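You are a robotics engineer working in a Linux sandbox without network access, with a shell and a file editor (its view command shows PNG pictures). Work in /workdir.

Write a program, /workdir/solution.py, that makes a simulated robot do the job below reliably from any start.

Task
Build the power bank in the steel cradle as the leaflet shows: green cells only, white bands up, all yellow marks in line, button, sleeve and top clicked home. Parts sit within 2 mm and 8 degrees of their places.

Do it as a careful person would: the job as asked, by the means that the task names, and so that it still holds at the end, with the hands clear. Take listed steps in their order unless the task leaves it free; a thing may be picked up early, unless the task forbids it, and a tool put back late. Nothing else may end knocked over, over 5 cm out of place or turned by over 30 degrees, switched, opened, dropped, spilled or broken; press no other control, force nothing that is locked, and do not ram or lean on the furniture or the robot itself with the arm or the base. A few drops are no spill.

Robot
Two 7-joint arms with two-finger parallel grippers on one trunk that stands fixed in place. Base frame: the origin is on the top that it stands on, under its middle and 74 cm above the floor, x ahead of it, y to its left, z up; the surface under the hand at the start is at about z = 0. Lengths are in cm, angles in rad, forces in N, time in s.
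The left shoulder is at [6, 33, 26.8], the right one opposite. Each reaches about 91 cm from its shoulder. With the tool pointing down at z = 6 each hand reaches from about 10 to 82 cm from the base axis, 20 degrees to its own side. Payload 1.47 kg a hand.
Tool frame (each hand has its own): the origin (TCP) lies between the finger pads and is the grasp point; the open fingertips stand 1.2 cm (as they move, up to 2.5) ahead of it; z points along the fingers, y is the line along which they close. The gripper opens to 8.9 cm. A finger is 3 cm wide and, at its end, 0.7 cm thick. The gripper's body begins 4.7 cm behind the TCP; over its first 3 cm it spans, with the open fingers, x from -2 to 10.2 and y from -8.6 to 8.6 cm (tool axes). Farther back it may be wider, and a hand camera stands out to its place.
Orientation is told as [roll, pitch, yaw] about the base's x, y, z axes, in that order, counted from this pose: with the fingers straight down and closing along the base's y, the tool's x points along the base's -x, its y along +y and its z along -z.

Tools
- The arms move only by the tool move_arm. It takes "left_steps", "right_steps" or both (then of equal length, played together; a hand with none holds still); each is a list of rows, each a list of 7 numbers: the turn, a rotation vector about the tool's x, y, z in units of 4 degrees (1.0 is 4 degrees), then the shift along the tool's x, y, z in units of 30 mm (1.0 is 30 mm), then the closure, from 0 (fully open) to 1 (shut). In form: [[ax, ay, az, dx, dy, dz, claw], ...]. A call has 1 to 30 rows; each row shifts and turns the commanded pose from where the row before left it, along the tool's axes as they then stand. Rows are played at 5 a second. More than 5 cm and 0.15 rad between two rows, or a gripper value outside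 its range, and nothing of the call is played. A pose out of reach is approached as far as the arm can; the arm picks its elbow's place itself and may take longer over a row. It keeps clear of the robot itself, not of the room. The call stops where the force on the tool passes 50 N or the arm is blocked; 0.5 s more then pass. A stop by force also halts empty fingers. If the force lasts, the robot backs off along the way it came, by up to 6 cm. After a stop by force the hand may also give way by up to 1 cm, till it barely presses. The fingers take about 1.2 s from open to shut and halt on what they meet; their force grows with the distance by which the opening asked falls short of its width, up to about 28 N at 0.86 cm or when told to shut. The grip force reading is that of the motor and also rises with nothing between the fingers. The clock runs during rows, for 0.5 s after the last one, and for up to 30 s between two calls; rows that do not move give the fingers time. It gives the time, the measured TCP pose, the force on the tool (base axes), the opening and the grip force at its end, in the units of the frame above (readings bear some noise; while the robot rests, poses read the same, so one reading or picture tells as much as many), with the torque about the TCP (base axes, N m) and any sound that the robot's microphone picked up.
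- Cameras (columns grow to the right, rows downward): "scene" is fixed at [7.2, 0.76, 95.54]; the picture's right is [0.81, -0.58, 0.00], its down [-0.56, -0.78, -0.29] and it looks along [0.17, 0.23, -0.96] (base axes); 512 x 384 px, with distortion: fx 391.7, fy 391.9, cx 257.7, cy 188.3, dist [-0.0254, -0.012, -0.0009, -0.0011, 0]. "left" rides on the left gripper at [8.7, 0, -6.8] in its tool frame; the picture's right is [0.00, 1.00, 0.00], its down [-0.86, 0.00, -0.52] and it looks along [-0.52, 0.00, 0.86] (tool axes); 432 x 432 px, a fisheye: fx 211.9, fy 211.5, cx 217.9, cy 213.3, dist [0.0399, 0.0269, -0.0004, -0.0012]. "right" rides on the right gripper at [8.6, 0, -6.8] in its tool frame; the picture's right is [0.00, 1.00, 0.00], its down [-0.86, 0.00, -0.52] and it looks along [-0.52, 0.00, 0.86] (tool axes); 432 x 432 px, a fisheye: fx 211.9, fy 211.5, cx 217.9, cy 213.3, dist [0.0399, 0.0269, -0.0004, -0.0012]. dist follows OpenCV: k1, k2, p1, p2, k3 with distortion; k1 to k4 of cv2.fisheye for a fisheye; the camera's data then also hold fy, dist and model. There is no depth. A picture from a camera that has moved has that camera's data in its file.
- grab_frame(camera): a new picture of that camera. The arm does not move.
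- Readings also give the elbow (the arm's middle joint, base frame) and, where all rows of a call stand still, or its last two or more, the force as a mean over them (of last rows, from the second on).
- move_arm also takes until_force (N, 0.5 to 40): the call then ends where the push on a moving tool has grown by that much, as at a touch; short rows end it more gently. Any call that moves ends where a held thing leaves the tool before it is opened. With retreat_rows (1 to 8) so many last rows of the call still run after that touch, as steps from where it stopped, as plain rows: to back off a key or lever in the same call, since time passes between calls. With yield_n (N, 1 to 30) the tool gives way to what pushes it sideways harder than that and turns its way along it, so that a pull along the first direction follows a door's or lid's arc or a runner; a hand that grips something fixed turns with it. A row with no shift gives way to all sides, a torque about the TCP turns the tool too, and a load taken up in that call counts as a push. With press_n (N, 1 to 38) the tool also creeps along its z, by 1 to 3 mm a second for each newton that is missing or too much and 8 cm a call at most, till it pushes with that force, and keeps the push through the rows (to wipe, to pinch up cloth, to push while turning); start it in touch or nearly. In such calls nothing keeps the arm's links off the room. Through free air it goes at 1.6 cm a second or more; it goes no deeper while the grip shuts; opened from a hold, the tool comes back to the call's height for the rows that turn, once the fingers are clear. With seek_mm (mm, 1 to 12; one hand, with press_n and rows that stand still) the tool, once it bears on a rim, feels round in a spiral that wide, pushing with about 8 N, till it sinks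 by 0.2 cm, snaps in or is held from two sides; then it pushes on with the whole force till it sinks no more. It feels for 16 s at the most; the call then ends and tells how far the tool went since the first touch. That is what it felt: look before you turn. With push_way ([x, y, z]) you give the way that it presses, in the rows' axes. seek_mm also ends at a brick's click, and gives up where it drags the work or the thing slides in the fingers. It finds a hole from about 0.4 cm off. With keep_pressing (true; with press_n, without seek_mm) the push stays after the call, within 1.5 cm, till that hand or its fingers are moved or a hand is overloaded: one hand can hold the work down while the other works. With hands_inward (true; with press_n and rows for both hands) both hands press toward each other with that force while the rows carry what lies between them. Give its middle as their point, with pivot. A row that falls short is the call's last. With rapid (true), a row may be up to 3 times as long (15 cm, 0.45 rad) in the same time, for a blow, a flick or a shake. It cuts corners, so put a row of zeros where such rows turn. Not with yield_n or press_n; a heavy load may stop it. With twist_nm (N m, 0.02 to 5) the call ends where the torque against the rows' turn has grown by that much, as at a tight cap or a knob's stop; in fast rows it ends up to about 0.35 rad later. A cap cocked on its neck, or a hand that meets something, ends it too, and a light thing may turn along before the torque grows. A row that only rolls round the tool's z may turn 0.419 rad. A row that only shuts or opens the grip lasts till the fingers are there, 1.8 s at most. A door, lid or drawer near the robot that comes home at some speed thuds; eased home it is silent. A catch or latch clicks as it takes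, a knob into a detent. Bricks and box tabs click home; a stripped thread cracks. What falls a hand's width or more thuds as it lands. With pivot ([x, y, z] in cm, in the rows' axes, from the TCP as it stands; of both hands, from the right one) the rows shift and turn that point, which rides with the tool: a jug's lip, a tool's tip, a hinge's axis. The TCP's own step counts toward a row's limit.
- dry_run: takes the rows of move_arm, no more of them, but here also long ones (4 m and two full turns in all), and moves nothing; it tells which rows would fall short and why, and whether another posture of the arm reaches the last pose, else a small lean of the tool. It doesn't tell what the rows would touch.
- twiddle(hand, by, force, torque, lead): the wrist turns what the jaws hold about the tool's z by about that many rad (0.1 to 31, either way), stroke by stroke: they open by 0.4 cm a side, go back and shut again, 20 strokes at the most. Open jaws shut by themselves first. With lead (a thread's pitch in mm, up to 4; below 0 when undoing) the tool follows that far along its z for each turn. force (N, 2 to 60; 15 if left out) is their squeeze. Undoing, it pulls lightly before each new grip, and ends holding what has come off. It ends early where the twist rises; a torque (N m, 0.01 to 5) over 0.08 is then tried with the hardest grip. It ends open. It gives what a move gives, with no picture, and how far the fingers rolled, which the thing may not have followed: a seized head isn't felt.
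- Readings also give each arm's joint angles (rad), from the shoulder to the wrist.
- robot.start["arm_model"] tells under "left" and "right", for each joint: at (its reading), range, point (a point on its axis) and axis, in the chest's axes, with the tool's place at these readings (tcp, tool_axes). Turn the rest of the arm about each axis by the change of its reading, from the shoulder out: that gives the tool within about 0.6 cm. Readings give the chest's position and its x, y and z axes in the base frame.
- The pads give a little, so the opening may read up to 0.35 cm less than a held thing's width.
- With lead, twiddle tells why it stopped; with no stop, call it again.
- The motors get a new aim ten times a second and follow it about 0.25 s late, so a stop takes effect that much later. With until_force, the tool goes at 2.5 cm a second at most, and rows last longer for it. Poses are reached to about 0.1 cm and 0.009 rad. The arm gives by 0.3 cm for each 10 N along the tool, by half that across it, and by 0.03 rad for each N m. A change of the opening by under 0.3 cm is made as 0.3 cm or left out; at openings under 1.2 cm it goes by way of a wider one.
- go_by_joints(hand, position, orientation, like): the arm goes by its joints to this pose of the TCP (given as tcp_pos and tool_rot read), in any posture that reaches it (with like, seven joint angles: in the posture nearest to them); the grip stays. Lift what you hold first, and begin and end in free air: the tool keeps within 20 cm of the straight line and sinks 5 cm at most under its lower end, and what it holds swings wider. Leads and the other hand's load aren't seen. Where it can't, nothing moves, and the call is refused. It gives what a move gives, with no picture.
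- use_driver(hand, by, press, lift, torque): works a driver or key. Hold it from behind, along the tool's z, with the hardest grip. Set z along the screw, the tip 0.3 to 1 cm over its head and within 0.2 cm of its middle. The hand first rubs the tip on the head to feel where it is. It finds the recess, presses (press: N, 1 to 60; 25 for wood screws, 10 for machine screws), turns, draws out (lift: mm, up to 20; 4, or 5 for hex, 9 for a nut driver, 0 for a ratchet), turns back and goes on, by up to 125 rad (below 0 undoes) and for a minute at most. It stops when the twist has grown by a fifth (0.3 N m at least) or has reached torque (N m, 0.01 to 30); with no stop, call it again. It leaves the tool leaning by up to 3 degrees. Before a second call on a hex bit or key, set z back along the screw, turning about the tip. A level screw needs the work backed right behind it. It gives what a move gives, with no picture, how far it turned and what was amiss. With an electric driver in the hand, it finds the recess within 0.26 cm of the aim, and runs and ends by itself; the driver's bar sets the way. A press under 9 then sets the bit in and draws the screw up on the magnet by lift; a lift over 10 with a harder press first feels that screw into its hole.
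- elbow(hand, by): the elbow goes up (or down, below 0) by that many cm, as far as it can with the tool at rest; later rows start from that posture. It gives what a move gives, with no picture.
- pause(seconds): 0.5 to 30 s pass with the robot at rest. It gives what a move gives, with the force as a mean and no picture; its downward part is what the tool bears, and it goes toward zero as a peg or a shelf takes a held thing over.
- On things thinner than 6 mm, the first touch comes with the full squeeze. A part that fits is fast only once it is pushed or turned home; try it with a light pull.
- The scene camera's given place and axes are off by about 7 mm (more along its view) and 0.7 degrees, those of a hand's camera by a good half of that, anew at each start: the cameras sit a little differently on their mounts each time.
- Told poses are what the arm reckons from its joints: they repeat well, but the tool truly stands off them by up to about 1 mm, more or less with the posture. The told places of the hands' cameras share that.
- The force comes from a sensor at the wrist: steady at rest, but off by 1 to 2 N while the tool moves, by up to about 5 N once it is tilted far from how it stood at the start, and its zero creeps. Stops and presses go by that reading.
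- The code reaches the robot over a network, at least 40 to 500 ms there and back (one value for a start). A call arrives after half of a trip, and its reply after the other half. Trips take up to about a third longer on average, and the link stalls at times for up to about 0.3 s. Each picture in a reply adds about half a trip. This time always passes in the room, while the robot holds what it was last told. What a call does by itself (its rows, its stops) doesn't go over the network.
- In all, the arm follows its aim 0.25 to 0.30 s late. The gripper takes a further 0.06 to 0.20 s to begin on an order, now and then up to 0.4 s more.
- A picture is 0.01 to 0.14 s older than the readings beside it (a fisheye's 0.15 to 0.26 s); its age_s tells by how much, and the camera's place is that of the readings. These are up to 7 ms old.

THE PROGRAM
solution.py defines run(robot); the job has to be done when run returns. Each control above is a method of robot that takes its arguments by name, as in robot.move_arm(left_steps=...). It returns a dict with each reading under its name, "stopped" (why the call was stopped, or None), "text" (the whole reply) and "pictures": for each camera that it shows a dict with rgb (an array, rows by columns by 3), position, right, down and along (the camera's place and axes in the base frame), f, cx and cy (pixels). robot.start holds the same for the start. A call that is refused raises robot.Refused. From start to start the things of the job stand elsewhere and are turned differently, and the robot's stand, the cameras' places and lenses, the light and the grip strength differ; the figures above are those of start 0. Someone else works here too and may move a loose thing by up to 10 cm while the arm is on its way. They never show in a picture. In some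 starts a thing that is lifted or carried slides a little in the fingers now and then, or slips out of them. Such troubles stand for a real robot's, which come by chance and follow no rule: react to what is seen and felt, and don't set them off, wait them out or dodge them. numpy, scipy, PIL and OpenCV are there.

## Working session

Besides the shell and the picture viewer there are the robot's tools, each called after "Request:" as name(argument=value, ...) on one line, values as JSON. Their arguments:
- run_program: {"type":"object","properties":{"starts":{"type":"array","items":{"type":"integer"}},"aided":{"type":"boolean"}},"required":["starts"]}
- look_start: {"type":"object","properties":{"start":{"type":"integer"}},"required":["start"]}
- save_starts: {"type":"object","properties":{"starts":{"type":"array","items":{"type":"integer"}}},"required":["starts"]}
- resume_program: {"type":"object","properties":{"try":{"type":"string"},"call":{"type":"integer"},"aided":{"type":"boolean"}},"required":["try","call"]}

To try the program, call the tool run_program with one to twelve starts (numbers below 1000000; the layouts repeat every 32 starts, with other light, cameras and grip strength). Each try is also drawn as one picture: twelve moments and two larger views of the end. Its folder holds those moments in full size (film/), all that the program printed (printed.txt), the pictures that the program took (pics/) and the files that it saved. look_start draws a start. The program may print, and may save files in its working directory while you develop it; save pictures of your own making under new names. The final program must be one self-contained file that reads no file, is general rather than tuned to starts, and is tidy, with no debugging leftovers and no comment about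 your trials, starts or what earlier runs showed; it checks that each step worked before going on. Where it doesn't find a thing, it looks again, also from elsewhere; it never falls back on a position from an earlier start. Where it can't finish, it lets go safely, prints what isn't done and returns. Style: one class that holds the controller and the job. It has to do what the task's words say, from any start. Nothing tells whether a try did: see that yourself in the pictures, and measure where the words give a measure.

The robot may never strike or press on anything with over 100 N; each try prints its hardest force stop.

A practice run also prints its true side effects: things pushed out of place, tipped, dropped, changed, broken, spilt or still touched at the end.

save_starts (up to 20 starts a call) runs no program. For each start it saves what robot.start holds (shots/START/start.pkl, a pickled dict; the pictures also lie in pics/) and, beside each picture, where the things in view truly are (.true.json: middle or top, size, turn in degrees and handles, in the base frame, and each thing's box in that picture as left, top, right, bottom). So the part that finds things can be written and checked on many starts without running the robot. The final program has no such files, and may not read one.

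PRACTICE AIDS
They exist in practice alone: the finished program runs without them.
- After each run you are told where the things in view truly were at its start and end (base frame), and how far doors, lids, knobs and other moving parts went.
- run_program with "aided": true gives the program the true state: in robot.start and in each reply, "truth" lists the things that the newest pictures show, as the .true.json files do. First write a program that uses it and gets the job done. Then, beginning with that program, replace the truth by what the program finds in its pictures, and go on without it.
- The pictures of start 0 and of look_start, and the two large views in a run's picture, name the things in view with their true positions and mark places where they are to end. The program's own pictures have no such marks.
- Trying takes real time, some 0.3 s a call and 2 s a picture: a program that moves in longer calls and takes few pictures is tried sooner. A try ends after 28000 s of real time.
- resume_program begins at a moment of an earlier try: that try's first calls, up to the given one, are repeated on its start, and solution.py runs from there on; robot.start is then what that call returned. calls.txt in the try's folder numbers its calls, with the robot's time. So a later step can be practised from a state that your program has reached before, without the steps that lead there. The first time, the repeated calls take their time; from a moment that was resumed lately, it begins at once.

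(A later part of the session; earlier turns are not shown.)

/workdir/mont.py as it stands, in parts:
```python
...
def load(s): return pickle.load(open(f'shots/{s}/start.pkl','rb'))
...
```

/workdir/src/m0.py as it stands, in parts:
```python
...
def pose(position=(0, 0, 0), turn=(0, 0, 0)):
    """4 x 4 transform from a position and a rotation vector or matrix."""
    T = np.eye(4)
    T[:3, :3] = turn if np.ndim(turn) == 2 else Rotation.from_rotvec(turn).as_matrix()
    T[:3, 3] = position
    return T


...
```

Request:
run_program(starts=[103,107,111,112,115,118,121,122], aided=true)

```text
start 103: the program ran to its end; ended at 330 s after 224 calls; force stops 0; side effects: none; picture: runs/012_start103/film.png
truly, at the start (base frame, cm): black cell shell middle [40.2, 53.8, 1.8], turned 77.0 degrees; green cell middle [45.6, 38.2, 3.3], turned -34.0 degrees; green cell middle [47.3, 19.9, 3.3], turned -54.0 degrees; green cell middle [31.9, 33.1, 3.3], turned 147.0 degrees; green cell middle [70.5, 31.0, 3.3], turned 63.0 degrees; white contact cap middle [58.2, 50.6, 0.8], turned 90.0 degrees; blue charge board middle [47.0, 44.7, 0.8], turned -145.0 degrees; teal sleeve middle [65.2, 41.5, 2.7], turned -139.0 degrees; black top cap middle [41.9, 32.5, 0.6], turned -156.0 degrees; wiring chart middle [38.9, -27.6, 14.0], turned -135.0 degrees; bench supply middle [27.6, -16.3, 4.0], turned -135.0 degrees; phone tester middle [18.1, -25.9, 4.7], turned -135.0 degrees; bench meter middle [37.2, -6.8, 4.0], turned -135.0 degrees; steel cradle middle [56.3, 31.4, 1.2], turned -135.0 degrees; red test plug middle [17.5, -9.6, 0.6], turned -135.0 degrees; blue test plug middle [20.9, -6.2, 0.6], turned -135.0 degrees
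truly, at the end (base frame, cm): black cell shell middle [56.2, 31.4, 3.4], turned -135.0 degrees; blue charge board middle [56.1, 31.4, 9.4], turned -135.0 degrees; orange button middle [55.5, 32.0, 9.8], turned 47.0 degrees; teal sleeve middle [56.2, 31.4, 6.9], turned -135.0 degrees; black top cap middle [56.2, 31.4, 9.7], turned -135.0 degrees; steel cradle middle [56.3, 31.4, 1.2], turned -135.0 degrees; wiring chart middle [38.9, -27.6, 14.0], turned -135.0 degrees; rusty cell middle [44.1, 18.1, 3.8], turned -135.0 degrees; wooden cell stand middle [41.1, 21.1, 1.1], turned -135.0 degrees; bench supply middle [27.6, -16.3, 4.0], turned -135.0 degrees; power bank leaflet middle [75.6, 14.4, 13.3], turned -136.0 degrees; phone tester middle [18.1, -25.9, 4.7], turned -135.0 degrees; yellow test plug middle [40.1, 13.1, 0.6], turned -135.0 degrees; bench meter middle [37.2, -6.8, 4.0], turned -135.0 degrees; red test plug middle [17.5, -9.6, 0.6], turned -135.0 degrees; short yellow lead middle [28.6, 16.6, 0.3]
| [0.1  0.01 2.22] tilt 0 []
     place move_arm t 308.2 pos [ 0.08  0.01 13.52] F [-0.2, 0.1, 0.2] op 4.99 27.1  | [0.1  0.03 2.22] tilt 0 []
     place move_arm t 311.5 pos [-0.02  0.08 12.07] F [-0.3, -0.1, 1.1] op 4.99 27.2  | [ 0.08 -0.    2.27] tilt 0 ["stopped in row 13 (left hand): the force on the tool changed by as much as was asked; the commanded pose now lies on the row's line, as far along as t"]
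     open move_arm t 313.1 pos [-0.02 -0.01 12.09] F [0.1, -0.1, 0.1] op 5.79 0.1  | [ 0.07 -0.08  2.29] tilt 0 []
     open move_arm t 319.9 pos [-0.04 -0.01 12.82] F [-0.1, 0.0, 1.0] op 3.71 0.4  ["stopped in row 9 (left hand): the force on the tool changed by as much as was asked; the commanded pose now lies on the row's line, as far along as th"]
      PRESS 10 [-0.1   0.08 12.77] 10.3 [-0.5, -0.2, 9.7] False None
      PRESS 16 [-0.14  0.08 12.68] 10.21 [-1.1, 0.1, 16.4] True None
   retreat None [ 0.06 -0.14 16.57]
   TRUE [ 0.05 -0.08  9.7 ] -135.0 0 [9.1, 10.3]
END 329.4

start 107: the program ran to its end; ended at 378 s after 218 calls; force stops 0; side effects: none; picture: runs/012_start107/film.png
truly, at the start (base frame, cm): black cell shell middle [71.0, 44.4, 1.8], turned 58.0 degrees; green cell middle [32.8, 47.7, 3.3], turned -146.0 degrees; green cell middle [44.4, 30.3, 3.3], turned -84.0 degrees; green cell middle [35.8, 34.7, 3.3], turned 52.0 degrees; green cell middle [53.1, 53.3, 3.3], turned 115.0 degrees; white contact cap middle [66.6, 28.3, 0.8], turned -162.0 degrees; blue charge board middle [41.5, 41.2, 0.8], turned 5.0 degrees; orange button middle [47.6, 52.7, 0.6], turned -53.0 degrees; teal sleeve middle [61.7, 46.3, 2.7], turned -167.0 degrees; black top cap middle [76.9, 38.0, 0.6], turned 97.0 degrees; wiring chart middle [38.9, -27.6, 14.0], turned -135.0 degrees; bench supply middle [27.6, -16.3, 4.0], turned -135.0 degrees; phone tester middle [18.1, -25.9, 4.7], turned -135.0 degrees; bench meter middle [37.2, -6.8, 4.0], turned -135.0 degrees; steel cradle middle [56.3, 31.4, 1.2], turned -135.0 degrees; red test plug middle [17.5, -9.6, 0.6], turned -135.0 degrees
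truly, at the end (base frame, cm): black cell shell middle [56.3, 31.4, 3.4], turned -135.0 degrees; green cell middle [36.8, 46.4, 0.9], turned -107.0 degrees; blue charge board middle [56.4, 31.4, 9.5], turned -135.0 degrees; orange button middle [55.8, 31.9, 9.8], turned 45.0 degrees; teal sleeve middle [56.3, 31.4, 6.9], turned -135.0 degrees; black top cap middle [56.3, 31.4, 9.7], turned -135.0 degrees; steel cradle middle [56.3, 31.4, 1.2], turned -135.0 degrees; wiring chart middle [38.9, -27.6, 14.0], turned -135.0 degrees; rusty cell middle [44.1, 18.1, 3.8], turned -135.0 degrees; wooden cell stand middle [41.1, 21.1, 1.1], turned -135.0 degrees; bench supply middle [27.6, -16.3, 4.0], turned -135.0 degrees; power bank leaflet middle [73.9, 13.8, 13.3], turned -135.0 degrees; phone tester middle [18.1, -25.9, 4.7], turned -135.0 degrees; yellow test plug middle [40.1, 13.1, 0.6], turned -135.0 degrees; bench meter middle [37.2, -6.8, 4.0], turned -135.0 degrees; red test plug middle [17.5, -9.6, 0.6], turned -135.0 degrees
 along as t"]
  !! CHANGED press 10 369.7 green cell [36.8 46.4] -106.99999999999999 -> [36.8 46.4  0.9] -107.0 90 tcp [56.51 31.3  12.76]
      PRESS 10 [-0.1   0.21 12.76] 10.28 [-1.5, -0.7, 9.9] False None
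  !! CHANGED press 16 372.2 green cell [36.8 46.4] -106.99999999999999 -> [36.8 46.4  0.9] -107.0 90 tcp [56.47 31.28 12.68]
      PRESS 16 [-0.06  0.2  12.68] 10.21 [-0.7, -0.8, 14.7] True None
  !! CHANGED press 16 374.3 green cell [36.8 46.4] -106.99999999999999 -> [36.8 46.4  0.9] -107.0 90 tcp [56.25 31.37 12.72]
  !! CHANGED press 16 375.6 green cell [36.8 46.4] -106.99999999999999 -> [36.8 46.4  0.9] -107.0 90 tcp [56.22 31.36 16.6 ]
   retreat None [ 0.06 -0.04 16.6 ]
  !! CHANGED press 16 377.4 green cell [36.8 46.4] -106.99999999999999 -> [36.8 46.4  0.9] -107.0 90 tcp [56.23 31.36 16.59]
  !! CHANGED press 16 377.4 green cell [36.8 46.4] -106.99999999999999 -> [36.8 46.4  0.9] -107.0 90 tcp [56.23 31.36 16.59]
   TRUE [-0.02 -0.01  9.7 ] -135.0 0 [9.1, 10.3]
END 377.4

start 111: the program ran to its end; ended at 312 s after 223 calls; force stops 0; side effects: none; picture: runs/012_start111/film.png
truly, at the start (base frame, cm): black cell shell middle [47.3, 43.2, 1.8], turned -33.0 degrees; green cell middle [47.7, 51.3, 3.3], turned -81.0 degrees; green cell middle [47.8, 23.8, 3.3], turned -88.0 degrees; green cell middle [40.3, 31.0, 3.3], turned 29.0 degrees; green cell middle [38.6, 44.1, 3.3], turned -176.0 degrees; white contact cap middle [65.7, 44.7, 0.8], turned -52.0 degrees; blue charge board middle [45.6, 33.9, 0.8], turned -37.0 degrees; orange button middle [53.3, 39.2, 0.6], turned -133.0 degrees; teal sleeve middle [72.1, 35.9, 2.7], turned -140.0 degrees; black top cap middle [32.7, 37.7, 0.6], turned 110.0 degrees; wiring chart middle [38.9, -27.6, 14.0], turned -135.0 degrees; phone tester middle [18.1, -25.9, 4.7], turned -135.0 degrees; bench supply middle [27.6, -16.3, 4.0], turned -135.0 degrees; bench meter middle [37.2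, -6.8, 4.0], turned -135.0 degrees; steel cradle middle [56.3, 31.4, 1.2], turned -135.0 degrees; red test plug middle [17.5, -9.6, 0.6], turned -135.0 degrees
truly, at the end (base frame, cm): black cell shell middle [56.2, 31.4, 3.4], turned -135.0 degrees; blue charge board middle [56.2, 31.3, 9.4], turned -135.0 degrees; orange button middle [55.7, 31.9, 9.8], turned -75.0 degrees; teal sleeve middle [56.2, 31.4, 6.9], turned -135.0 degrees; black top cap middle [56.2, 31.4, 9.7], turned -135.0 degrees; steel cradle middle [56.3, 31.4, 1.2], turned -135.0 degrees; rusty cell middle [44.1, 18.1, 3.8], turned -135.0 degrees; wooden cell stand middle [41.1, 21.1, 1.1], turned -135.0 degrees; wiring chart middle [38.9, -27.6, 14.0], turned -135.0 degrees; power bank leaflet middle [76.4, 16.4, 13.3], turned -134.0 degrees; yellow test plug middle [40.1, 13.1, 0.6], turned -135.0 degrees; phone tester middle [18.1, -25.9, 4.7], turned -135.0 degrees; bench supply middle [27.6, -16.3, 4.0], turned -135.0 degrees; short yellow lead middle [28.6, 16.6, 0.3]; yellow test plug middle [32.2, 5.1, 0.6], turned -135.0 degrees; bench meter middle [37.2, -6.8, 4.0], turned -135.0 degrees
 28.0  | [-0.02 -0.06  2.37] tilt 0 ["stopped in row 10 (left hand): the force on the tool changed by as much as was asked; the commanded pose now lies on the row's line, as far along as t"]
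     open move_arm t 297.4 pos [ 0.01 -0.04 12.47] F [0.0, 0.1, -0.2] op 5.84 0.0  | [0.03 0.03 2.67] tilt 0 []
     open move_arm t 304.4 pos [ 0.    0.06 12.76] F [-0.4, -0.1, 0.8] op 3.75 0.0  ["stopped in row 11 (left hand): the force on the tool changed by as much as was asked; the commanded pose now lies on the row's line, as far along as t"]
      PRESS 10 [-0.06  0.15 12.6 ] 10.13 [-2.4, 0.1, 12.9] True None
     press 10 move_arm t 309.8 pos [ 0.1  -0.06 14.8 ] F [-0.2, 0.2, -0.4] op 3.63 0.0  ['stopped in row 2 (left hand): the held thing left the tool; the commanded pose is now the measured one']
   retreat stopped in row 2 (left hand): the held thing left the tool; the commanded pose is now the measured one [ 0.1  -0.06 14.8 ]
   TRUE [ 0.05 -0.08  9.7 ] -135.0 0 [9.1, 10.3]
END 311.4

start 112: the program ran to its end; ended at 310 s after 222 calls; force stops 0; side effects: none; picture: runs/012_start112/film.png
truly, at the start (base frame, cm): black cell shell middle [57.5, 51.9, 1.8], turned 134.0 degrees; green cell middle [59.6, 23.5, 3.3], turned -59.0 degrees; green cell middle [49.9, 26.1, 3.3], turned 73.0 degrees; green cell middle [48.3, 5.5, 3.3], turned -129.0 degrees; green cell middle [62.9, 20.7, 3.3], turned -49.0 degrees; white contact cap middle [62.9, 42.7, 0.8], turned 74.0 degrees; blue charge board middle [39.2, 47.3, 0.8], turned -75.0 degrees; orange button middle [70.7, 43.8, 0.6], turned -127.0 degrees; teal sleeve middle [49.4, 40.9, 2.7], turned 102.0 degrees; black top cap middle [42.0, 35.5, 0.6], turned -126.0 degrees; wiring chart middle [38.9, -27.6, 14.0], turned -135.0 degrees; bench supply middle [27.6, -16.3, 4.0], turned -135.0 degrees; phone tester middle [18.1, -25.9, 4.7], turned -135.0 degrees; bench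 meter middle [37.2, -6.8, 4.0], turned -135.0 degrees; red test plug middle [17.5, -9.6, 0.6], turned -135.0 degrees; steel cradle middle [56.3, 31.4, 1.2], turned -135.0 degrees
truly, at the end (base frame, cm): black cell shell middle [56.2, 31.4, 3.4], turned -135.0 degrees; white contact cap middle [56.2, 31.4, 8.5], turned -135.0 degrees; blue charge board middle [56.2, 31.3, 9.4], turned -135.0 degrees; orange button middle [67.8, 30.3, 0.6], turned 99.0 degrees; teal sleeve middle [56.2, 31.4, 6.9], turned -135.0 degrees; black top cap middle [56.2, 31.4, 9.7], turned -135.0 degrees; steel cradle middle [56.3, 31.4, 1.2], turned -135.0 degrees; wiring chart middle [38.9, -27.6, 14.0], turned -135.0 degrees; rusty cell middle [44.1, 18.1, 3.8], turned -135.0 degrees; wooden cell stand middle [41.1, 21.1, 1.1], turned -135.0 degrees; bench supply middle [27.6, -16.3, 4.0], turned -135.0 degrees; power bank leaflet middle [74.7, 15.1, 13.3], turned -135.0 degrees; phone tester middle [18.1, -25.9, 4.7], turned -135.0 degrees; yellow test plug middle [40.1, 13.1, 0.6], turned -135.0 degrees; bench meter middle [37.2, -6.8, 4.0], turned -135.0 degrees; red test plug middle [17.5, -9.6, 0.6], turned -135.0 degrees
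39 12.76]
      PRESS 10 [-0.08  0.07 12.76] 10.29 [-0.4, -0.6, 8.9] False None
  !! CHANGED press 16 305.5 orange button [67.8 30.3] 99.0 -> [67.8 30.3  0.6] 99.0 180 tcp [56.43 31.4  12.61]
      PRESS 16 [-0.11  0.08 12.61] 10.14 [-1.4, -0.5, 16.4] True None
  !! CHANGED press 16 306.9 orange button [67.8 30.3] 99.0 -> [67.8 30.3  0.6] 99.0 180 tcp [56.22 31.39 12.69]
     press 16 move_arm t 306.9 pos [ 0.04 -0.06 12.69] F [0.3, -0.2, 0.9] op 3.71 0.3  ['stopped in row 5 (left hand): the held thing left the tool; the commanded pose is now the measured one']
  !! CHANGED press 16 308.1 orange button [67.8 30.3] 99.0 -> [67.8 30.3  0.6] 99.0 180 tcp [56.26 31.37 16.64]
   retreat None [ 0.03 -0.01 16.64]
  !! CHANGED press 16 309.7 orange button [67.8 30.3] 99.0 -> [67.8 30.3  0.6] 99.0 180 tcp [56.28 31.36 16.66]
  !! CHANGED press 16 309.7 orange button [67.8 30.3] 99.0 -> [67.8 30.3  0.6] 99.0 180 tcp [56.28 31.36 16.66]
   TRUE [ 0.05 -0.08  9.7 ] -135.0 0 [9.1, 10.3]
END 309.7

start 115: the program ran to its end; ended at 390 s after 227 calls; force stops 0; side effects: none; picture: runs/012_start115/film.png
truly, at the start (base frame, cm): black cell shell middle [53.2, 51.9, 1.8], turned -123.0 degrees; green cell middle [51.1, 45.3, 3.3], turned -145.0 degrees; green cell middle [63.5, 43.3, 3.3], turned 64.0 degrees; green cell middle [35.5, 8.9, 3.3], turned -59.0 degrees; green cell middle [61.2, 38.3, 3.3], turned 8.0 degrees; white contact cap middle [73.8, 37.8, 0.8], turned 69.0 degrees; blue charge board middle [68.4, 32.2, 0.8], turned -73.0 degrees; teal sleeve middle [33.0, 46.1, 2.7], turned -58.0 degrees; black top cap middle [46.0, 47.7, 0.6], turned 135.0 degrees; wiring chart middle [38.9, -27.6, 14.0], turned -135.0 degrees; phone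 tester middle [18.1, -25.9, 4.7], turned -135.0 degrees; bench supply middle [27.6, -16.3, 4.0], turned -135.0 degrees; steel cradle middle [56.3, 31.4, 1.2], turned -135.0 degrees; wooden cell stand middle [41.1, 21.1, 1.1], turned -135.0 degrees; rusty cell middle [44.1, 18.1, 3.8], turned -135.0 degrees; bench meter middle [37.2, -6.8, 4.0], turned -135.0 degrees
truly, at the end (base frame, cm): black cell shell middle [56.3, 31.4, 3.4], turned -135.0 degrees; blue charge board middle [56.3, 31.4, 9.4], turned -134.0 degrees; orange button middle [55.7, 31.9, 9.8], turned 77.0 degrees; teal sleeve middle [56.3, 31.4, 6.9], turned -135.0 degrees; black top cap middle [56.3, 31.4, 9.7], turned -135.0 degrees; steel cradle middle [56.3, 31.4, 1.2], turned -135.0 degrees; rusty cell middle [44.1, 18.1, 3.8], turned -135.0 degrees; power bank leaflet middle [74.2, 17.5, 13.3], turned -136.0 degrees; wooden cell stand middle [41.1, 21.1, 1.1], turned -135.0 degrees; wiring chart middle [38.9, -27.6, 14.0], turned -135.0 degrees; yellow test plug middle [40.1, 13.1, 0.6], turned -135.0 degrees; phone tester middle [18.1, -25.9, 4.7], turned -135.0 degrees; short yellow lead middle [28.6, 16.6, 0.3]; bench supply middle [27.6, -16.3, 4.0], turned -135.0 degrees; yellow test plug middle [32.2, 5.1, 0.6], turned -135.0 degrees; bench meter middle [37.2, -6.8, 4.0], turned -135.0 degrees
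s [ 0.03  0.   13.5 ] F [0.1, 0.9, -0.7] op 4.99 27.5  | [0.01 0.03 2.4 ] tilt 1 ['head pan, tilt: [0.668, 0.782]']
     place move_arm t 371.2 pos [-0.04  0.01 12.39] F [-0.3, 1.2, 0.1] op 4.99 27.7  | [-0.1  -0.01  2.39] tilt 1 ['head pan, tilt: [0.668, 0.782]', "stopped in row 10 (left hand): the force on the tool changed by as much as was asked; the commanded pose now lies on the row's line, as far along as t"]
     open move_arm t 373.1 pos [-0.04  0.01 12.38] F [0.2, 1.0, -0.4] op 5.85 0.1  | [ 0.11 -0.09  2.58] tilt 0 ['head pan, tilt: [0.668, 0.782]']
     open move_arm t 381.7 pos [-0.08  0.07 12.81] F [-0.3, 0.2, 0.3] op 3.71 0.0  ['head pan, tilt: [0.668, 0.782]', "stopped in row 10 (left hand): the force on the tool changed by as much as was asked; the commanded pose now lies on the row's line, as far along as t"]
      PRESS 10 [-0.11  0.07 12.67] 10.2 [0.0, 0.3, 9.5] True None
   retreat None [-0.01 -0.04 16.64]
   TRUE [-0.02 -0.01  9.7 ] -135.0 0 [9.1, 10.3]
END 389.7

start 118: the program ran to its end; ended at 276 s after 196 calls; force stops 0; side effects: none; picture: runs/012_start118/film.png
truly, at the start (base frame, cm): black cell shell middle [60.5, 53.2, 1.8], turned -12.0 degrees; green cell middle [44.4, 28.3, 3.3], turned -131.0 degrees; green cell middle [38.8, 47.4, 3.3], turned 116.0 degrees; green cell middle [69.7, 30.7, 3.3], turned 64.0 degrees; green cell middle [52.7, 19.4, 3.3], turned -150.0 degrees; white contact cap middle [66.6, 44.7, 0.8], turned 47.0 degrees; blue charge board middle [39.4, 33.8, 0.8], turned 148.0 degrees; orange button middle [54.8, 40.9, 0.6], turned -115.0 degrees; teal sleeve middle [63.9, 25.2, 2.7], turned 55.0 degrees; black top cap middle [45.3, 49.6, 0.6], turned -156.0 degrees; wiring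 chart middle [38.9, -27.6, 14.0], turned -135.0 degrees; phone tester middle [18.1, -25.9, 4.7], turned -135.0 degrees; bench supply middle [27.6, -16.3, 4.0], turned -135.0 degrees; bench meter middle [37.2, -6.8, 4.0], turned -135.0 degrees; red test plug middle [17.5, -9.6, 0.6], turned -135.0 degrees; blue test plug middle [20.9, -6.2, 0.6], turned -135.0 degrees
truly, at the end (base frame, cm): black cell shell middle [60.5, 53.2, 1.8], turned -12.0 degrees; green cell middle [44.4, 28.3, 3.3], turned -131.0 degrees; green cell middle [38.8, 47.4, 3.3], turned 116.0 degrees; green cell middle [69.7, 30.7, 3.3], turned 64.0 degrees; green cell middle [52.7, 19.4, 3.3], turned -150.0 degrees; white contact cap middle [66.6, 44.7, 0.8], turned 47.0 degrees; blue charge board middle [39.4, 33.8, 0.8], turned 148.0 degrees; orange button middle [54.8, 40.9, 0.6], turned -115.0 degrees; teal sleeve middle [63.9, 25.2, 2.7], turned 55.0 degrees; black top cap middle [45.3, 49.6, 0.6], turned -156.0 degrees; steel cradle middle [56.3, 31.4, 1.2], turned -135.0 degrees; wiring chart middle [38.9, -27.6, 14.0], turned -135.0 degrees; phone tester middle [18.1, -25.9, 4.7], turned -135.0 degrees; bench supply middle [27.6, -16.3, 4.0], turned -135.0 degrees; wooden cell stand middle [41.1, 21.1, 1.1], turned -135.0 degrees; rusty cell middle [44.1, 18.1, 3.8], turned -135.0 degrees
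'head pan, tilt: [0.52, 0.859]']
  !! NEW lift 260.4 black cell shell [60.5 53.2  1.8] -12.0 0 tcp [60.41 52.97 11.37]
!! LOST [-18.41 -12.45   1.8 ] -12.0 0
== black cell shell 270 [60.5 53.2]
     descend move_arm t 266.7 pos [-18.33 -12.63   6.72] F [-2.6, -1.4, 0.4] op 6.45 0.1  ['head pan, tilt: [0.52, 0.859]', "stopped in row 1 (left hand): the force on the tool changed by as much as was asked; the commanded pose now lies on the row's line, as far along as th"]
     close move_arm t 268.8 pos [-18.31 -12.6    6.74] F [-5.2, -2.8, 1.7] op 0.0 22.7  | [-0.02  0.16  4.94] tilt 0 ['head pan, tilt: [0.52, 0.859]']
     lift move_arm t 270.4 pos [-18.14 -12.32  11.39] F [-6.2, -6.0, -3.9] op 0.0 22.4  ['head pan, tilt: [0.52, 0.859]']
     lift pause t 273.1 pos [-18.15 -12.32  11.37] F [-5.2, -5.5, -3.9] op 0.0 22.6  ['head pan, tilt: [0.52, 0.859]']
  !! NEW lift 276.0 black cell shell [60.5 53.2  1.8] -12.0 0 tcp [60.44 52.96 11.37]
!! LOST [-18.41 -12.45   1.8 ] -12.0 0
END 276.0

start 121: the program ran to its end; ended at 345 s after 211 calls; force stops 0; side effects: none; picture: runs/012_start121/film.png
truly, at the start (base frame, cm): black cell shell middle [30.6, 39.2, 1.8], turned -30.0 degrees; green cell middle [64.0, 22.0, 3.3], turned 76.0 degrees; green cell middle [67.5, 27.2, 3.3], turned 105.0 degrees; green cell middle [38.3, 42.1, 3.3], turned -127.0 degrees; green cell middle [56.8, 15.5, 3.3], turned -73.0 degrees; white contact cap middle [71.1, 34.5, 0.8], turned -103.0 degrees; blue charge board middle [54.2, 53.2, 0.8], turned -69.0 degrees; orange button middle [52.7, 16.9, 0.6], turned -135.0 degrees; teal sleeve middle [68.1, 48.0, 2.7], turned 112.0 degrees; black top cap middle [43.1, 38.0, 0.6], turned -109.0 degrees; wiring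 chart middle [38.9, -27.6, 14.0], turned -135.0 degrees; phone tester middle [18.1, -25.9, 4.7], turned -135.0 degrees; bench supply middle [27.6, -16.3, 4.0], turned -135.0 degrees; wooden cell stand middle [41.1, 21.1, 1.1], turned -135.0 degrees; rusty cell middle [44.1, 18.1, 3.8], turned -135.0 degrees; steel cradle middle [56.3, 31.4, 1.2], turned -135.0 degrees
truly, at the end (base frame, cm): black cell shell middle [56.3, 31.4, 3.4], turned -135.0 degrees; green cell middle [64.2, 21.4, 0.9], turned 92.0 degrees; green cell middle [41.8, 43.6, 0.9], turned -67.0 degrees; blue charge board middle [56.3, 31.5, 9.5], turned -135.0 degrees; orange button middle [55.8, 32.0, 9.8], turned 15.0 degrees; teal sleeve middle [56.3, 31.4, 6.9], turned -135.0 degrees; black top cap middle [56.3, 31.4, 9.7], turned -135.0 degrees; steel cradle middle [56.3, 31.4, 1.2], turned -135.0 degrees; wiring chart middle [38.9, -27.6, 14.0], turned -135.0 degrees; rusty cell middle [44.1, 18.1, 3.8], turned -135.0 degrees; wooden cell stand middle [41.1, 21.1, 1.1], turned -135.0 degrees; power bank leaflet middle [74.6, 14.3, 13.3], turned -134.0 degrees; yellow test plug middle [40.1, 13.1, 0.6], turned -135.0 degrees; phone tester middle [18.1, -25.9, 4.7], turned -135.0 degrees; bench supply middle [27.6, -16.3, 4.0], turned -135.0 degrees; short yellow lead middle [28.6, 16.6, 0.3]
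0 341.5 green cell [64.2 21.4] 92.0 -> [64.2 21.4  0.9] 92.0 90 tcp [56.2  31.43 12.68]
  !! CHANGED press 10 341.5 green cell [41.8 43.6] -66.99999999999999 -> [41.8 43.6  0.9] -67.0 90 tcp [56.2  31.43 12.68]
  !! CHANGED press 10 342.9 green cell [64.2 21.4] 92.0 -> [64.2 21.4  0.9] 92.0 90 tcp [56.22 31.4  16.67]
  !! CHANGED press 10 342.9 green cell [41.8 43.6] -66.99999999999999 -> [41.8 43.6  0.9] -67.0 90 tcp [56.22 31.4  16.67]
   retreat None [ 0.04 -0.06 16.67]
  !! CHANGED press 10 344.7 green cell [64.2 21.4] 92.0 -> [64.2 21.4  0.9] 92.0 90 tcp [56.22 31.4  16.63]
  !! CHANGED press 10 344.7 green cell [41.8 43.6] -66.99999999999999 -> [41.8 43.6  0.9] -67.0 90 tcp [56.22 31.4  16.63]
  !! CHANGED press 10 344.7 green cell [64.2 21.4] 92.0 -> [64.2 21.4  0.9] 92.0 90 tcp [56.22 31.4  16.63]
  !! CHANGED press 10 344.7 green cell [41.8 43.6] -66.99999999999999 -> [41.8 43.6  0.9] -67.0 90 tcp [56.22 31.4  16.63]
   TRUE [-0.02 -0.01  9.7 ] -135.0 0 [9.1, 10.3]
END 344.7

start 122: the program ran to its end; ended at 365 s after 229 calls; force stops 0; side effects: none; picture: runs/012_start122/film.png
truly, at the start (base frame, cm): black cell shell middle [64.8, 25.0, 1.8], turned -34.0 degrees; green cell middle [44.5, 25.9, 3.3], turned -96.0 degrees; green cell middle [49.3, 23.2, 3.3], turned -21.0 degrees; green cell middle [27.0, 36.9, 3.3], turned 77.0 degrees; green cell middle [29.2, 19.2, 3.3], turned -75.0 degrees; white contact cap middle [48.1, 50.9, 0.8], turned -80.0 degrees; blue charge board middle [36.9, 47.7, 0.8], turned 44.0 degrees; orange button middle [50.5, 39.9, 0.6], turned -21.0 degrees; teal sleeve middle [68.2, 40.9, 2.7], turned 180.0 degrees; black top cap middle [43.6, 5.4, 0.6], turned -173.0 degrees; wiring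 chart middle [38.9, -27.6, 14.0], turned -135.0 degrees; phone tester middle [18.1, -25.9, 4.7], turned -135.0 degrees; bench supply middle [27.6, -16.3, 4.0], turned -135.0 degrees; bench meter middle [37.2, -6.8, 4.0], turned -135.0 degrees; steel cradle middle [56.3, 31.4, 1.2], turned -135.0 degrees; red test plug middle [17.5, -9.6, 0.6], turned -135.0 degrees
truly, at the end (base frame, cm): black cell shell middle [56.3, 31.4, 3.4], turned -135.0 degrees; blue charge board middle [56.3, 31.4, 9.4], turned -135.0 degrees; orange button middle [55.8, 32.0, 9.8], turned 77.0 degrees; teal sleeve middle [56.3, 31.4, 6.9], turned -135.0 degrees; black top cap middle [56.3, 31.4, 9.7], turned -135.0 degrees; steel cradle middle [56.3, 31.4, 1.2], turned -135.0 degrees; rusty cell middle [44.1, 18.1, 3.8], turned -135.0 degrees; wooden cell stand middle [41.1, 21.1, 1.1], turned -135.0 degrees; power bank leaflet middle [74.2, 14.2, 13.3], turned -135.0 degrees; wiring chart middle [38.9, -27.6, 14.0], turned -135.0 degrees; yellow test plug middle [40.1, 13.1, 0.6], turned -135.0 degrees; phone tester middle [18.1, -25.9, 4.7], turned -135.0 degrees; bench supply middle [27.6, -16.3, 4.0], turned -135.0 degrees; short yellow lead middle [28.6, 16.6, 0.3]; yellow test plug middle [32.2, 5.1, 0.6], turned -135.0 degrees; bench meter middle [37.2, -6.8, 4.0], turned -135.0 degrees
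rm t 343.4 pos [-0.21 -0.13 13.5 ] F [-0.1, -0.7, -0.4] op 5.0 27.7  | [0.02 0.06 2.3 ] tilt 1 []
     place move_arm t 344.4 pos [-0.01  0.01 13.46] F [-0.1, -0.6, -0.5] op 5.0 27.7  | [0.08 0.04 2.26] tilt 0 []
     place move_arm t 347.3 pos [-0.05  0.01 12.39] F [-0.5, -0.3, 0.9] op 5.0 27.6  | [0.05 0.05 2.29] tilt 0 ["stopped in row 11 (left hand): the force on the tool changed by as much as was asked; the commanded pose now lies on the row's line, as far along as t"]
     open move_arm t 349.1 pos [-0.05  0.02 12.39] F [-0.3, -0.4, -0.1] op 5.83 0.1  | [-0.09 -0.09  2.59] tilt 0 []
     open move_arm t 356.5 pos [-0.01 -0.03 12.85] F [-0.2, -0.4, 0.6] op 3.76 1.0  ["stopped in row 9 (left hand): the force on the tool changed by as much as was asked; the commanded pose now lies on the row's line, as far along as th"]
      PRESS 10 [-0.08  0.12 12.62] 10.15 [-0.3, -0.9, 7.4] True None
   retreat None [ 0.06 -0.04 16.58]
   TRUE [-0.02 -0.01  9.7 ] -135.0 0 [9.1, 10.3]
END 364.4
```

```bash
cd /workdir; cat > ev.py <<'EOF'
import sys,re,numpy as np
for run in sys.argv[1:]:
    print('#####',run); last=None; seen=set()
    for l in open(f'runs/{run}/printed.txt'):
        l=l.rstrip().replace("'head pan, tilt:","hp").replace('move_arm','mv').replace('go_by_joints','gbj')
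        l=re.sub(r'hp \[[^\]]*\]\',? ?','',l)
        l=re.sub(r"; the commanded pose.*","",l)
        if l.startswith('=='): last=None; cur=l[3:14]; continue
        if '!!' in l:
            k=re.sub(r'^.*?\d+\.\d ','',l).split('tcp')[0]
            if k not in seen: print(l[:170])
            seen.add(k); continue
        if 'PRESS' in l and 'True' in l: print('   snap',cur,l.split()[1],end=';'); continue
        if 'POSTURE' in l or 'setback' in l or 'Trace' in l: print(l[:170]); continue
        m=re.findall(r'\| \[([^\]]*)\] tilt (\d+)',l)
        if re.match(r' +(lift|carry|place|close) ',l):
            v=None
            if m:
                a=np.array([[float(x) for x in p.split()]+[float(t)] for p,t in m]); v=a[np.argmin(np.hypot(a[:,0],a[:,1]))]
            if 'left the tool' in l or 'heard' in l or (v is not None and last is not None and np.abs(v-last)[:3].max()>0.2): print(cur,last,l.strip()[:200])
            if v is not None: last=v
    print()
EOF
python3 ev.py 012_start103 012_start107 012_start111 012_start112 012_start115 012_start121 012_start122; head -12 runs/012_start118/printed.txt | cut -c1-260
```

```text
##### 012_start103
  POSTURE from [-1.22 -0.08  0.96  2.16  0.02  1.06  2.35] asked [-1.65 -0.01  1.43  2.16  0.01  0.99  2.13] got [-1.52 -0.    1.3   2.15  0.    0.98  2.14]
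black cell  [ 0.02 -0.03  2.09  0.  ] carry gbj t 40.6 pos [ -4.33 -13.52  11.  ] F [0.0, 0.3, -0.2] op 4.99 27.0  | [ 0.04 -0.03  2.6 ] tilt 1 []
  POSTURE from [-0.65  0.24  0.72  2.01 -0.19  0.95 -2.19] asked [-0.86  0.09  0.6   2.35 -0.08  0.72 -1.16] got [-0.72  0.08  0.46  2.35 -0.05  0.71 -1.18]
   snap orange butt 14;   snap teal sleeve 22;   snap black top c 16;
##### 012_start107
  POSTURE from [-1.4  -0.16  1.07  2.16  0.12  1.11  2.38] asked [-1.69 -0.01  1.47  2.16  0.01  0.99  2.13] got [-1.51  0.    1.3   2.15  0.    0.99  2.14]
  !! NEW lift 80.2 green cell [37.2 46.3  1.6] -107.0 92 tcp [32.77 47.67 15.8 ]
green cell  [-0.    0.03  4.46  1.  ] lift mv t 80.2 pos [  5.11 -28.15  15.8 ] F [-0.2, -0.1, -0.1] op 0.0 16.4  ['stopped in row 5 (left hand): the held thing left the tool
  !! CHANGED lift 83.0 green cell [37.2 46.3] -106.99999999999999 -> [36.8 46.4  0.9] -107.0 90 tcp [32.77 47.67 15.8 ]
  !! CHANGED lift 85.6 green cell [36.8 46.4] -106.99999999999999 -> [36.8 46.4  0.9] -107.0 90 tcp [32.77 47.67 15.79]
!! LOST [  3.16 -24.4    0.9 ] -107.0 90
!! LOST [ 9.17 -7.64  3.3 ] -84.0 0
!! LOST [ 12.14 -16.84   3.3 ] 52.0 0
!! LOST [-13.24 -17.76   3.3 ] 115.0 0
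!! none upright green cell
   snap orange butt 14;   snap teal sleeve 22;   snap black top c 16;
##### 012_start111
  POSTURE from [-0.58  0.3   0.64  2.05 -0.24  0.86 -0.58] asked [-0.86  0.06  0.45  2.22 -0.04  0.86  0.29] got [-0.74  0.06  0.33  2.23 -0.02  0.86  0.28]
  POSTURE from [-0.56  0.22  0.62  2.02 -0.15  0.95  0.93] asked [-0.9  -0.06  0.64  1.8  -0.09  0.54  0.73] got [-0.69 -0.05  0.44  1.79 -0.11  0.55  0.75]
  POSTURE from [-0.69 -0.05  0.44  1.79 -0.11  0.55  0.75] asked [-0.79 -0.05  0.64  2.14 -0.03  0.62  0.79] got [-0.61 -0.04  0.46  2.14 -0.04  0.61  0.8 ]
  POSTURE from [-0.61 -0.04  0.46  2.14 -0.04  0.61  0.8 ] asked [-0.68 -0.03  0.64  2.48  0.03  0.69  0.86] got [-0.53 -0.03  0.48  2.48  0.02  0.69  0.87]
  !! CHANGED carry 184.7 blue charge board [45.7 33.9] -37.0 -> [63.  43.4 29.5] -88.0 31 tcp [62.49 43.54 31.97]
   snap orange butt 14;teal sleeve [0.05 0.01 3.01 0.  ] lift mv t 236.7 pos [-14.38   7.98  13.71] F [-0.1, -0.1, -0.5] op 4.99 27.6  | [ 0.   -0.01  3.41] tilt 0 []
   snap teal sleeve 22;   snap black top c 10;
##### 012_start112
black cell  [0.14 0.02 2.09 0.  ] carry gbj t 42.0 pos [-5.59 -3.81 10.27] F [0.0, -0.1, -0.2] op 4.99 26.5  | [0.13 0.06 2.47] tilt 0 []
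  !! NEW carry 93.9 green cell [64.9 34.4 27.7] 82.0 24 tcp [63.09 34.24 31.85]
  POSTURE from [-0.44  0.01  0.6   2.25 -0.01  0.89  1.44] asked [-0.63  0.    0.62  1.93 -0.07  0.8   1.44] got [-0.49  0.01  0.49  1.92 -0.07  0.8   1.44]
  !! NEW carry 95.8 green cell [71.2 45.9 48.9] 94.0 49 tcp [67.92 44.97 51.94]
  POSTURE from [-0.49  0.01  0.49  1.92 -0.07  0.8   1.44] asked [-0.82 -0.    0.64  1.6  -0.14  0.7   1.44] got [-0.55 -0.01  0.38  1.61 -0.15  0.7   1.45]
  !! CHANGED descend 161.2 white contact cap [62.9 42.7] 74.0 -> [66.8 50.   0.8] 72.0 0 tcp [62.96 42.68  5.54]
blue charge [-0.95  0.42  2.34  1.  ] carry gbj t 198.4 pos [-0.31  0.98 15.81] F [0.4, -0.7, 0.3] op 2.61 28.2  | [-0.84  0.43  2.61] tilt 3 []
  !! CHANGED carry 220.5 orange button [70.6 43.8] -127.00000000000001 -> [67.8 30.3  0.6] 99.0 180 tcp [61.93 34.92 15.91]
  POSTURE from [-0.52  0.6   0.55  1.55 -0.31  1.06 -0.27] asked [-0.59  0.4   0.62  1.81 -0.24  1.    1.1 ] got [-0.55  0.41  0.58  1.78 -0.23  1.    0.97]
orange butt [-1.01  0.05  2.21  2.  ] carry gbj t 220.5 pos [-6.49  1.48 15.91] F [0.0, -0.4, 0.1] op 0.0 22.6  ['heard: thud', 'stopped (left hand): the held thing left the tool
  setback a move was stopped (stopped (left hand): the held thing left the tool
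!! a move was stopped (stopped (left hand): the held thing left the tool
  !! CHANGED carry 223.1 orange button [67.8 30.3] 99.0 -> [67.8 30.3  0.6] 99.0 180 tcp [61.95 34.94 15.93]
  !! NEW carry 225.4 orange button [67.8 30.3  0.6] 99.0 180 tcp [61.95 34.94 15.91]
!! LOST [-7.38  8.9   0.6 ] 99.0 180
!! none upright orange button
  !! CHANGED carry 240.5 teal sleeve [49.3 40.9] 102.0 -> [63.5 46.9 31.5] -43.0 30 tcp [62.01 46.54 34.01]
   snap teal sleeve 22;   snap black top c 16;
##### 012_start115
  !! CHANGED descend 37.1 black cell shell [53.2 51.9] -123.00000000000001 -> [56.8 45.7  1.8] -125.0 0 tcp [53.25 51.95  6.98]
  !! CHANGED descend 38.4 black cell shell [56.8 45.7] -125.00000000000001 -> [57.1 45.1  1.8] -125.0 0 tcp [53.16 51.96 10.95]
  !! NEW carry 173.5 green cell [72.8 49.  40.6] 6.0 39 tcp [70.12 48.22 44.13]
   snap orange butt 8;   snap teal sleeve 22;   snap black top c 10;
##### 012_start121
  POSTURE from [-1.16 -0.28  0.89  2.24  0.09  1.16  2.44] asked [-1.66 -0.01  1.44  2.16  0.01  0.99  2.13] got [-1.51 -0.01  1.3   2.16 -0.    0.99  2.14]
  !! NEW lift 94.2 green cell [63.9 26.9  1.5] 84.0 84 tcp [67.48 27.23 15.63]
green cell  [0.06 0.07 4.45 1.  ] lift mv t 94.2 pos [-4.98 10.85 15.63] F [-0.1, 0.2, -0.5] op 0.0 22.0  ['stopped in row 5 (left hand): the held thing left the tool
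  !! NEW lift 97.0 green cell [64.2 21.4  0.9] 92.0 90 tcp [67.5  27.25 15.63]
  !! CHANGED lift 99.6 green cell [64.2 21.4] 92.0 -> [64.2 21.4  0.9] 92.0 90 tcp [67.5  27.24 15.62]
!! LOST [1.04 0.91 5.2 ] 119.0 0
!! LOST [ 1.46 12.65  0.9 ] 92.0 90
!! LOST [  5.14 -20.3    3.3 ] -127.0 0
!! LOST [10.87 11.59  3.3 ] -73.0 0
  !! NEW lift 118.4 green cell [41.8 43.6  0.9] -67.0 90 tcp [38.31 42.12 15.67]
green cell  [0.04 0.01 4.57 1.  ] lift mv t 118.4 pos [  5.12 -20.31  15.67] F [-0.6, 0.1, -0.7] op 0.0 22.1  ['stopped in row 4 (left hand): the held thing left the tool
  !! CHANGED lift 121.2 green cell [41.8 43.6] -66.99999999999999 -> [41.8 43.6  0.9] -67.0 90 tcp [38.3  42.12 15.68]
!! LOST [  1.61 -18.89   0.9 ] -67.0 90
  !! NEW carry 141.5 green cell [74.5 43.9 49.9] -51.0 49 tcp [71.09 43.15 52.9 ]
!! none upright green cell
  !! CHANGED carry 227.0 orange button [52.7 16.9] -135.0 -> [58.8 15.7 16.3] 15.0 23 tcp [57.95 17.17 18.05]
   snap orange butt 14;   snap teal sleeve 22;   snap black top c 10;
##### 012_start122
  !! NEW carry 100.2 green cell [64.8 31.8 27.8] -14.0 24 tcp [63.   31.72 31.9 ]
  POSTURE from [-0.43  0.    0.65  2.25  0.    0.89  1.42] asked [-0.62 -0.    0.66  1.93 -0.06  0.79  1.42] got [-0.5   0.    0.54  1.93 -0.07  0.8   1.43]
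  !! NEW carry 101.5 green cell [71.3 44.4 49.3] -11.0 49 tcp [68.11 43.64 52.25]
  POSTURE from [-0.5   0.    0.54  1.93 -0.07  0.8   1.43] asked [-0.81 -0.01  0.66  1.6  -0.13  0.7   1.43] got [-0.56 -0.    0.41  1.6  -0.14  0.71  1.44]
   snap orange butt 14;  !! CHANGED descend 276.8 teal sleeve [68.2 40.9] 180.0 -> [68.4 34.2  2.7] -179.0 0 tcp [68.17 40.84  8.79]
  !! CHANGED descend 277.9 teal sleeve [68.4 34.2] -179.0 -> [68.5 31.5  2.7] -179.0 0 tcp [68.15 40.94 12.64]
   snap teal sleeve 22;   snap black top c 10;
  POSTURE from [-1.35 -0.13  1.    2.15  0.01  1.13  2.26] asked [-1.71 -0.01  1.5   2.16  0.01  0.99  2.13] got [-1.53  0.    1.32  2.15 -0.01  0.99  2.15]
== black cell shell 270 [60.5 53.2]
     descend move_arm t 36.5 pos [-18.37 -12.42   7.15] F [-2.1, -1.6, 0.9] op 6.39 0.0  ['head pan, tilt: [0.52, 0.859]', "stopped in row 1 (left hand): the force on the tool changed by as much as was asked; the commanded pose now lies on the row's line, as f
     close move_arm t 38.6 pos [-18.35 -12.41   7.14] F [-3.5, -3.3, 2.2] op 0.0 20.6  | [ 0.02 -0.05  5.34] tilt 0 ['head pan, tilt: [0.52, 0.859]']
     lift move_arm t 40.2 pos [-18.12 -12.35  11.28] F [-5.8, -6.7, -4.8] op 0.0 20.1  ['head pan, tilt: [0.52, 0.859]']
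     lift pause t 42.9 pos [-18.13 -12.35  11.27] F [-5.8, -6.8, -4.7] op 0.0 20.6  ['head pan, tilt: [0.52, 0.859]']
  !! NEW lift 45.8 black cell shell [60.5 53.2  1.8] -12.0 0 tcp [60.4  52.97 11.26]
!! LOST [-18.41 -12.45   1.8 ] -12.0 0
== black cell shell 270 [60.5 53.2]
     descend move_arm t 51.6 pos [-18.37 -12.42   6.88] F [-2.0, -1.3, 0.8] op 6.36 0.0  ['head pan, tilt: [0.52, 0.859]', "stopped in row 1 (left hand): the force on the tool changed by as much as was asked; the commanded pose now lies on the row's line, as f
     close move_arm t 53.6 pos [-18.36 -12.36   6.92] F [-3.6, -4.4, 2.1] op 0.0 22.6  | [ 0.06 -0.07  5.12] tilt 0 ['head pan, tilt: [0.52, 0.859]']
     lift move_arm t 55.2 pos [-18.1  -12.56  11.31] F [-5.7, -6.5, -5.0] op 0.0 22.2  ['head pan, tilt: [0.52, 0.859]']
```

View /workdir/runs/012_start118/film.png

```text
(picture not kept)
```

```bash
cd /workdir && python3 - <<'EOF'
import pickle,numpy as np
from scipy.spatial.transform import Rotation
np.set_printoptions(precision=2,suppress=True,linewidth=200)
for s in range(32):
    d=pickle.load(open(f'shots/{s}/start.pkl','rb'))
    R=Rotation.from_euler('xyz',d['left_tool_rot']).as_matrix()@np.diag([-1,1,-1.]); c=d['pictures']['left']
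    print(s,R.T@(np.array(c['position'])-d['left_tcp_pos']),R.T@c['along'],c['f'],c['rgb'].shape[:2],c['model'],'head' in d['text'],np.array(d['pictures']['scene']['position']),np.array(d['chest position']))
print([k for k in pickle.load(open(f'shots/22/start.pkl','rb'))])
EOF
```

```text
0 [ 8.66  0.04 -6.77] [-0.52 -0.    0.86] 211.9 (432, 432) fisheye False [ 7.2   0.76 95.54] [-0.   -0.01 26.83]
1 [ 8.61 -0.03 -6.82] [-0.52 -0.    0.86] 211.9 (432, 432) fisheye False [ -0.2   23.7  113.24] [ 0.   -0.   26.81]
2 [ 8.66 -0.04 -6.8 ] [-0.52 -0.    0.86] 211.9 (432, 432) fisheye False [ 2.64  4.74 96.55] [-0.01  0.   26.78]
3 [ 8.7  -0.02 -6.82] [-0.52 -0.    0.86] 211.9 (432, 432) fisheye True [-8.4   2.02 79.32] [-0.01 -0.02 26.81]
4 [ 8.65  0.03 -6.82] [-0.52  0.    0.86] 211.9 (432, 432) fisheye False [-54.03 -10.88  54.16] [ 0.   -0.01 26.81]
5 [ 8.62 -0.06 -6.8 ] [-0.52 -0.    0.86] 211.9 (432, 432) fisheye False [ -0.09   3.55 100.36] [-0.02  0.01 26.79]
6 [ 8.63  0.06 -6.82] [-0.52 -0.    0.86] 211.9 (432, 432) fisheye False [  2.52  26.92 102.33] [ 0.    0.01 26.8 ]
7 [ 8.68 -0.01 -6.8 ] [-0.52 -0.    0.86] 211.9 (432, 432) fisheye False [-169.48  -55.83   89.81] [-0.01  0.   26.8 ]
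8 [ 8.64  0.02 -6.81] [-0.52 -0.    0.86] 211.9 (432, 432) fisheye False [-0.89 -3.66 98.72] [-0.   -0.01 26.8 ]
9 [ 8.64 -0.06 -6.82] [-0.52  0.    0.86] 211.9 (432, 432) fisheye False [ -0.42  19.79 111.2 ] [-0.02 -0.01 26.79]
10 [ 8.64  0.05 -6.8 ] [-0.52 -0.    0.86] 211.9 (432, 432) fisheye False [ 29.72  79.25 138.71] [-0.01  0.02 26.79]
11 [ 8.63  0.01 -6.79] [-0.52  0.    0.86] 211.9 (432, 432) fisheye False [ 44.15  61.68 111.52] [-0.01 -0.02 26.78]
12 [ 8.68 -0.03 -6.79] [-0.52  0.    0.86] 211.9 (432, 432) fisheye False [  3.29  57.06 100.18] [-0.   -0.   26.78]
13 [ 8.7  -0.03 -6.79] [-0.52  0.    0.86] 211.9 (432, 432) fisheye False [-71.05 -60.87 118.49] [-0.01  0.   26.8 ]
14 [ 8.64  0.05 -6.79] [-0.52  0.    0.86] 211.9 (432, 432) fisheye False [ 32.68  64.89 107.74] [ 0.   -0.02 26.81]
15 [ 8.63  0.04 -6.81] [-0.52  0.    0.86] 211.9 (432, 432) fisheye False [-56.5   -4.07  52.45] [-0.01 -0.   26.79]
16 [ 8.61 -0.03 -6.8 ] [-0.52  0.    0.86] 211.9 (432, 432) fisheye False [ 21.91  41.62 114.29] [-0.01 -0.01 26.79]
17 [ 8.69  0.04 -6.81] [-0.52  0.    0.86] 211.9 (432, 432) fisheye False [  7.78  49.73 102.36] [-0.01 -0.01 26.8 ]
18 [ 8.67 -0.02 -6.78] [-0.52 -0.    0.86] 211.9 (432, 432) fisheye False [  8.19 -23.79  83.11] [-0.01 -0.   26.79]
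19 [ 8.59  0.01 -6.8 ] [-0.52 -0.    0.86] 211.9 (432, 432) fisheye False [ 22.42  52.18 109.12] [ 0.    0.01 26.81]
20 [ 8.61 -0.01 -6.84] [-0.52 -0.    0.86] 211.9 (432, 432) fisheye False [-29.96 -63.68  79.36] [-0.    0.02 26.81]
21 [ 8.64 -0.04 -6.79] [-0.52  0.    0.86] 211.9 (432, 432) fisheye False [ 9.69 16.14 98.61] [ 0.    0.   26.81]
22 [ 8.62  0.03 -6.78] [-0.52 -0.    0.86] 211.9 (432, 432) fisheye False [ 33.28  73.68 147.19] [ 0.01 -0.01 26.81]
23 [ 8.67  0.02 -6.81] [-0.52 -0.    0.86] 211.9 (432, 432) fisheye False [ 5.44 43.01 99.92] [ 0.   -0.   26.79]
24 [ 8.64 -0.01 -6.79] [-0.52  0.    0.86] 211.9 (432, 432) fisheye False [ 5.66  2.24 98.78] [-0.01 -0.01 26.79]
25 [ 8.64 -0.05 -6.82] [-0.52  0.    0.85] 211.9 (432, 432) fisheye True [-9.42  5.56 80.36] [-0.01 -0.01 26.8 ]
26 [ 8.65 -0.02 -6.8 ] [-0.52 -0.    0.86] 211.9 (432, 432) fisheye False [ 16.78  37.89 118.04] [-0.01  0.01 26.78]
27 [ 8.65 -0.04 -6.81] [-0.52 -0.    0.86] 211.9 (432, 432) fisheye False [ -0.22  52.53 147.18] [-0.  -0.  26.8]
28 [ 8.63  0.03 -6.8 ] [-0.52 -0.    0.86] 211.9 (432, 432) fisheye False [ 43.05  59.45 110.33] [ 0.01 -0.   26.83]
29 [ 8.7  -0.02 -6.81] [-0.52 -0.    0.86] 211.9 (432, 432) fisheye True [-8.24  2.97 79.91] [ 0.    0.   26.78]
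30 [ 8.68 -0.05 -6.8 ] [-0.52  0.    0.86] 211.9 (432, 432) fisheye False [-16.07 -34.9   63.69] [-0.01 -0.   26.8 ]
31 [ 8.65  0.06 -6.82] [-0.52 -0.    0.86] 211.9 (432, 432) fisheye False [  0.19  34.9  103.92] [-0.   -0.   26.79]
['stopped', 'text', 't', 'left_tcp_pos', 'left_tool_rot', 'left_ft_force', 'left_wrist_torque', 'left_opening', 'left_grip_force', 'left_joint angles', 'left_elbow', 'right_tcp_pos', 'right_tool_rot', 'right_ft_force', 'right_wrist_torque', 'right_opening', 'right_grip_force', 'right_joint angles', 'right_elbow', 'chest position', 'chest axes', 'pictures', 'arm_model']
```

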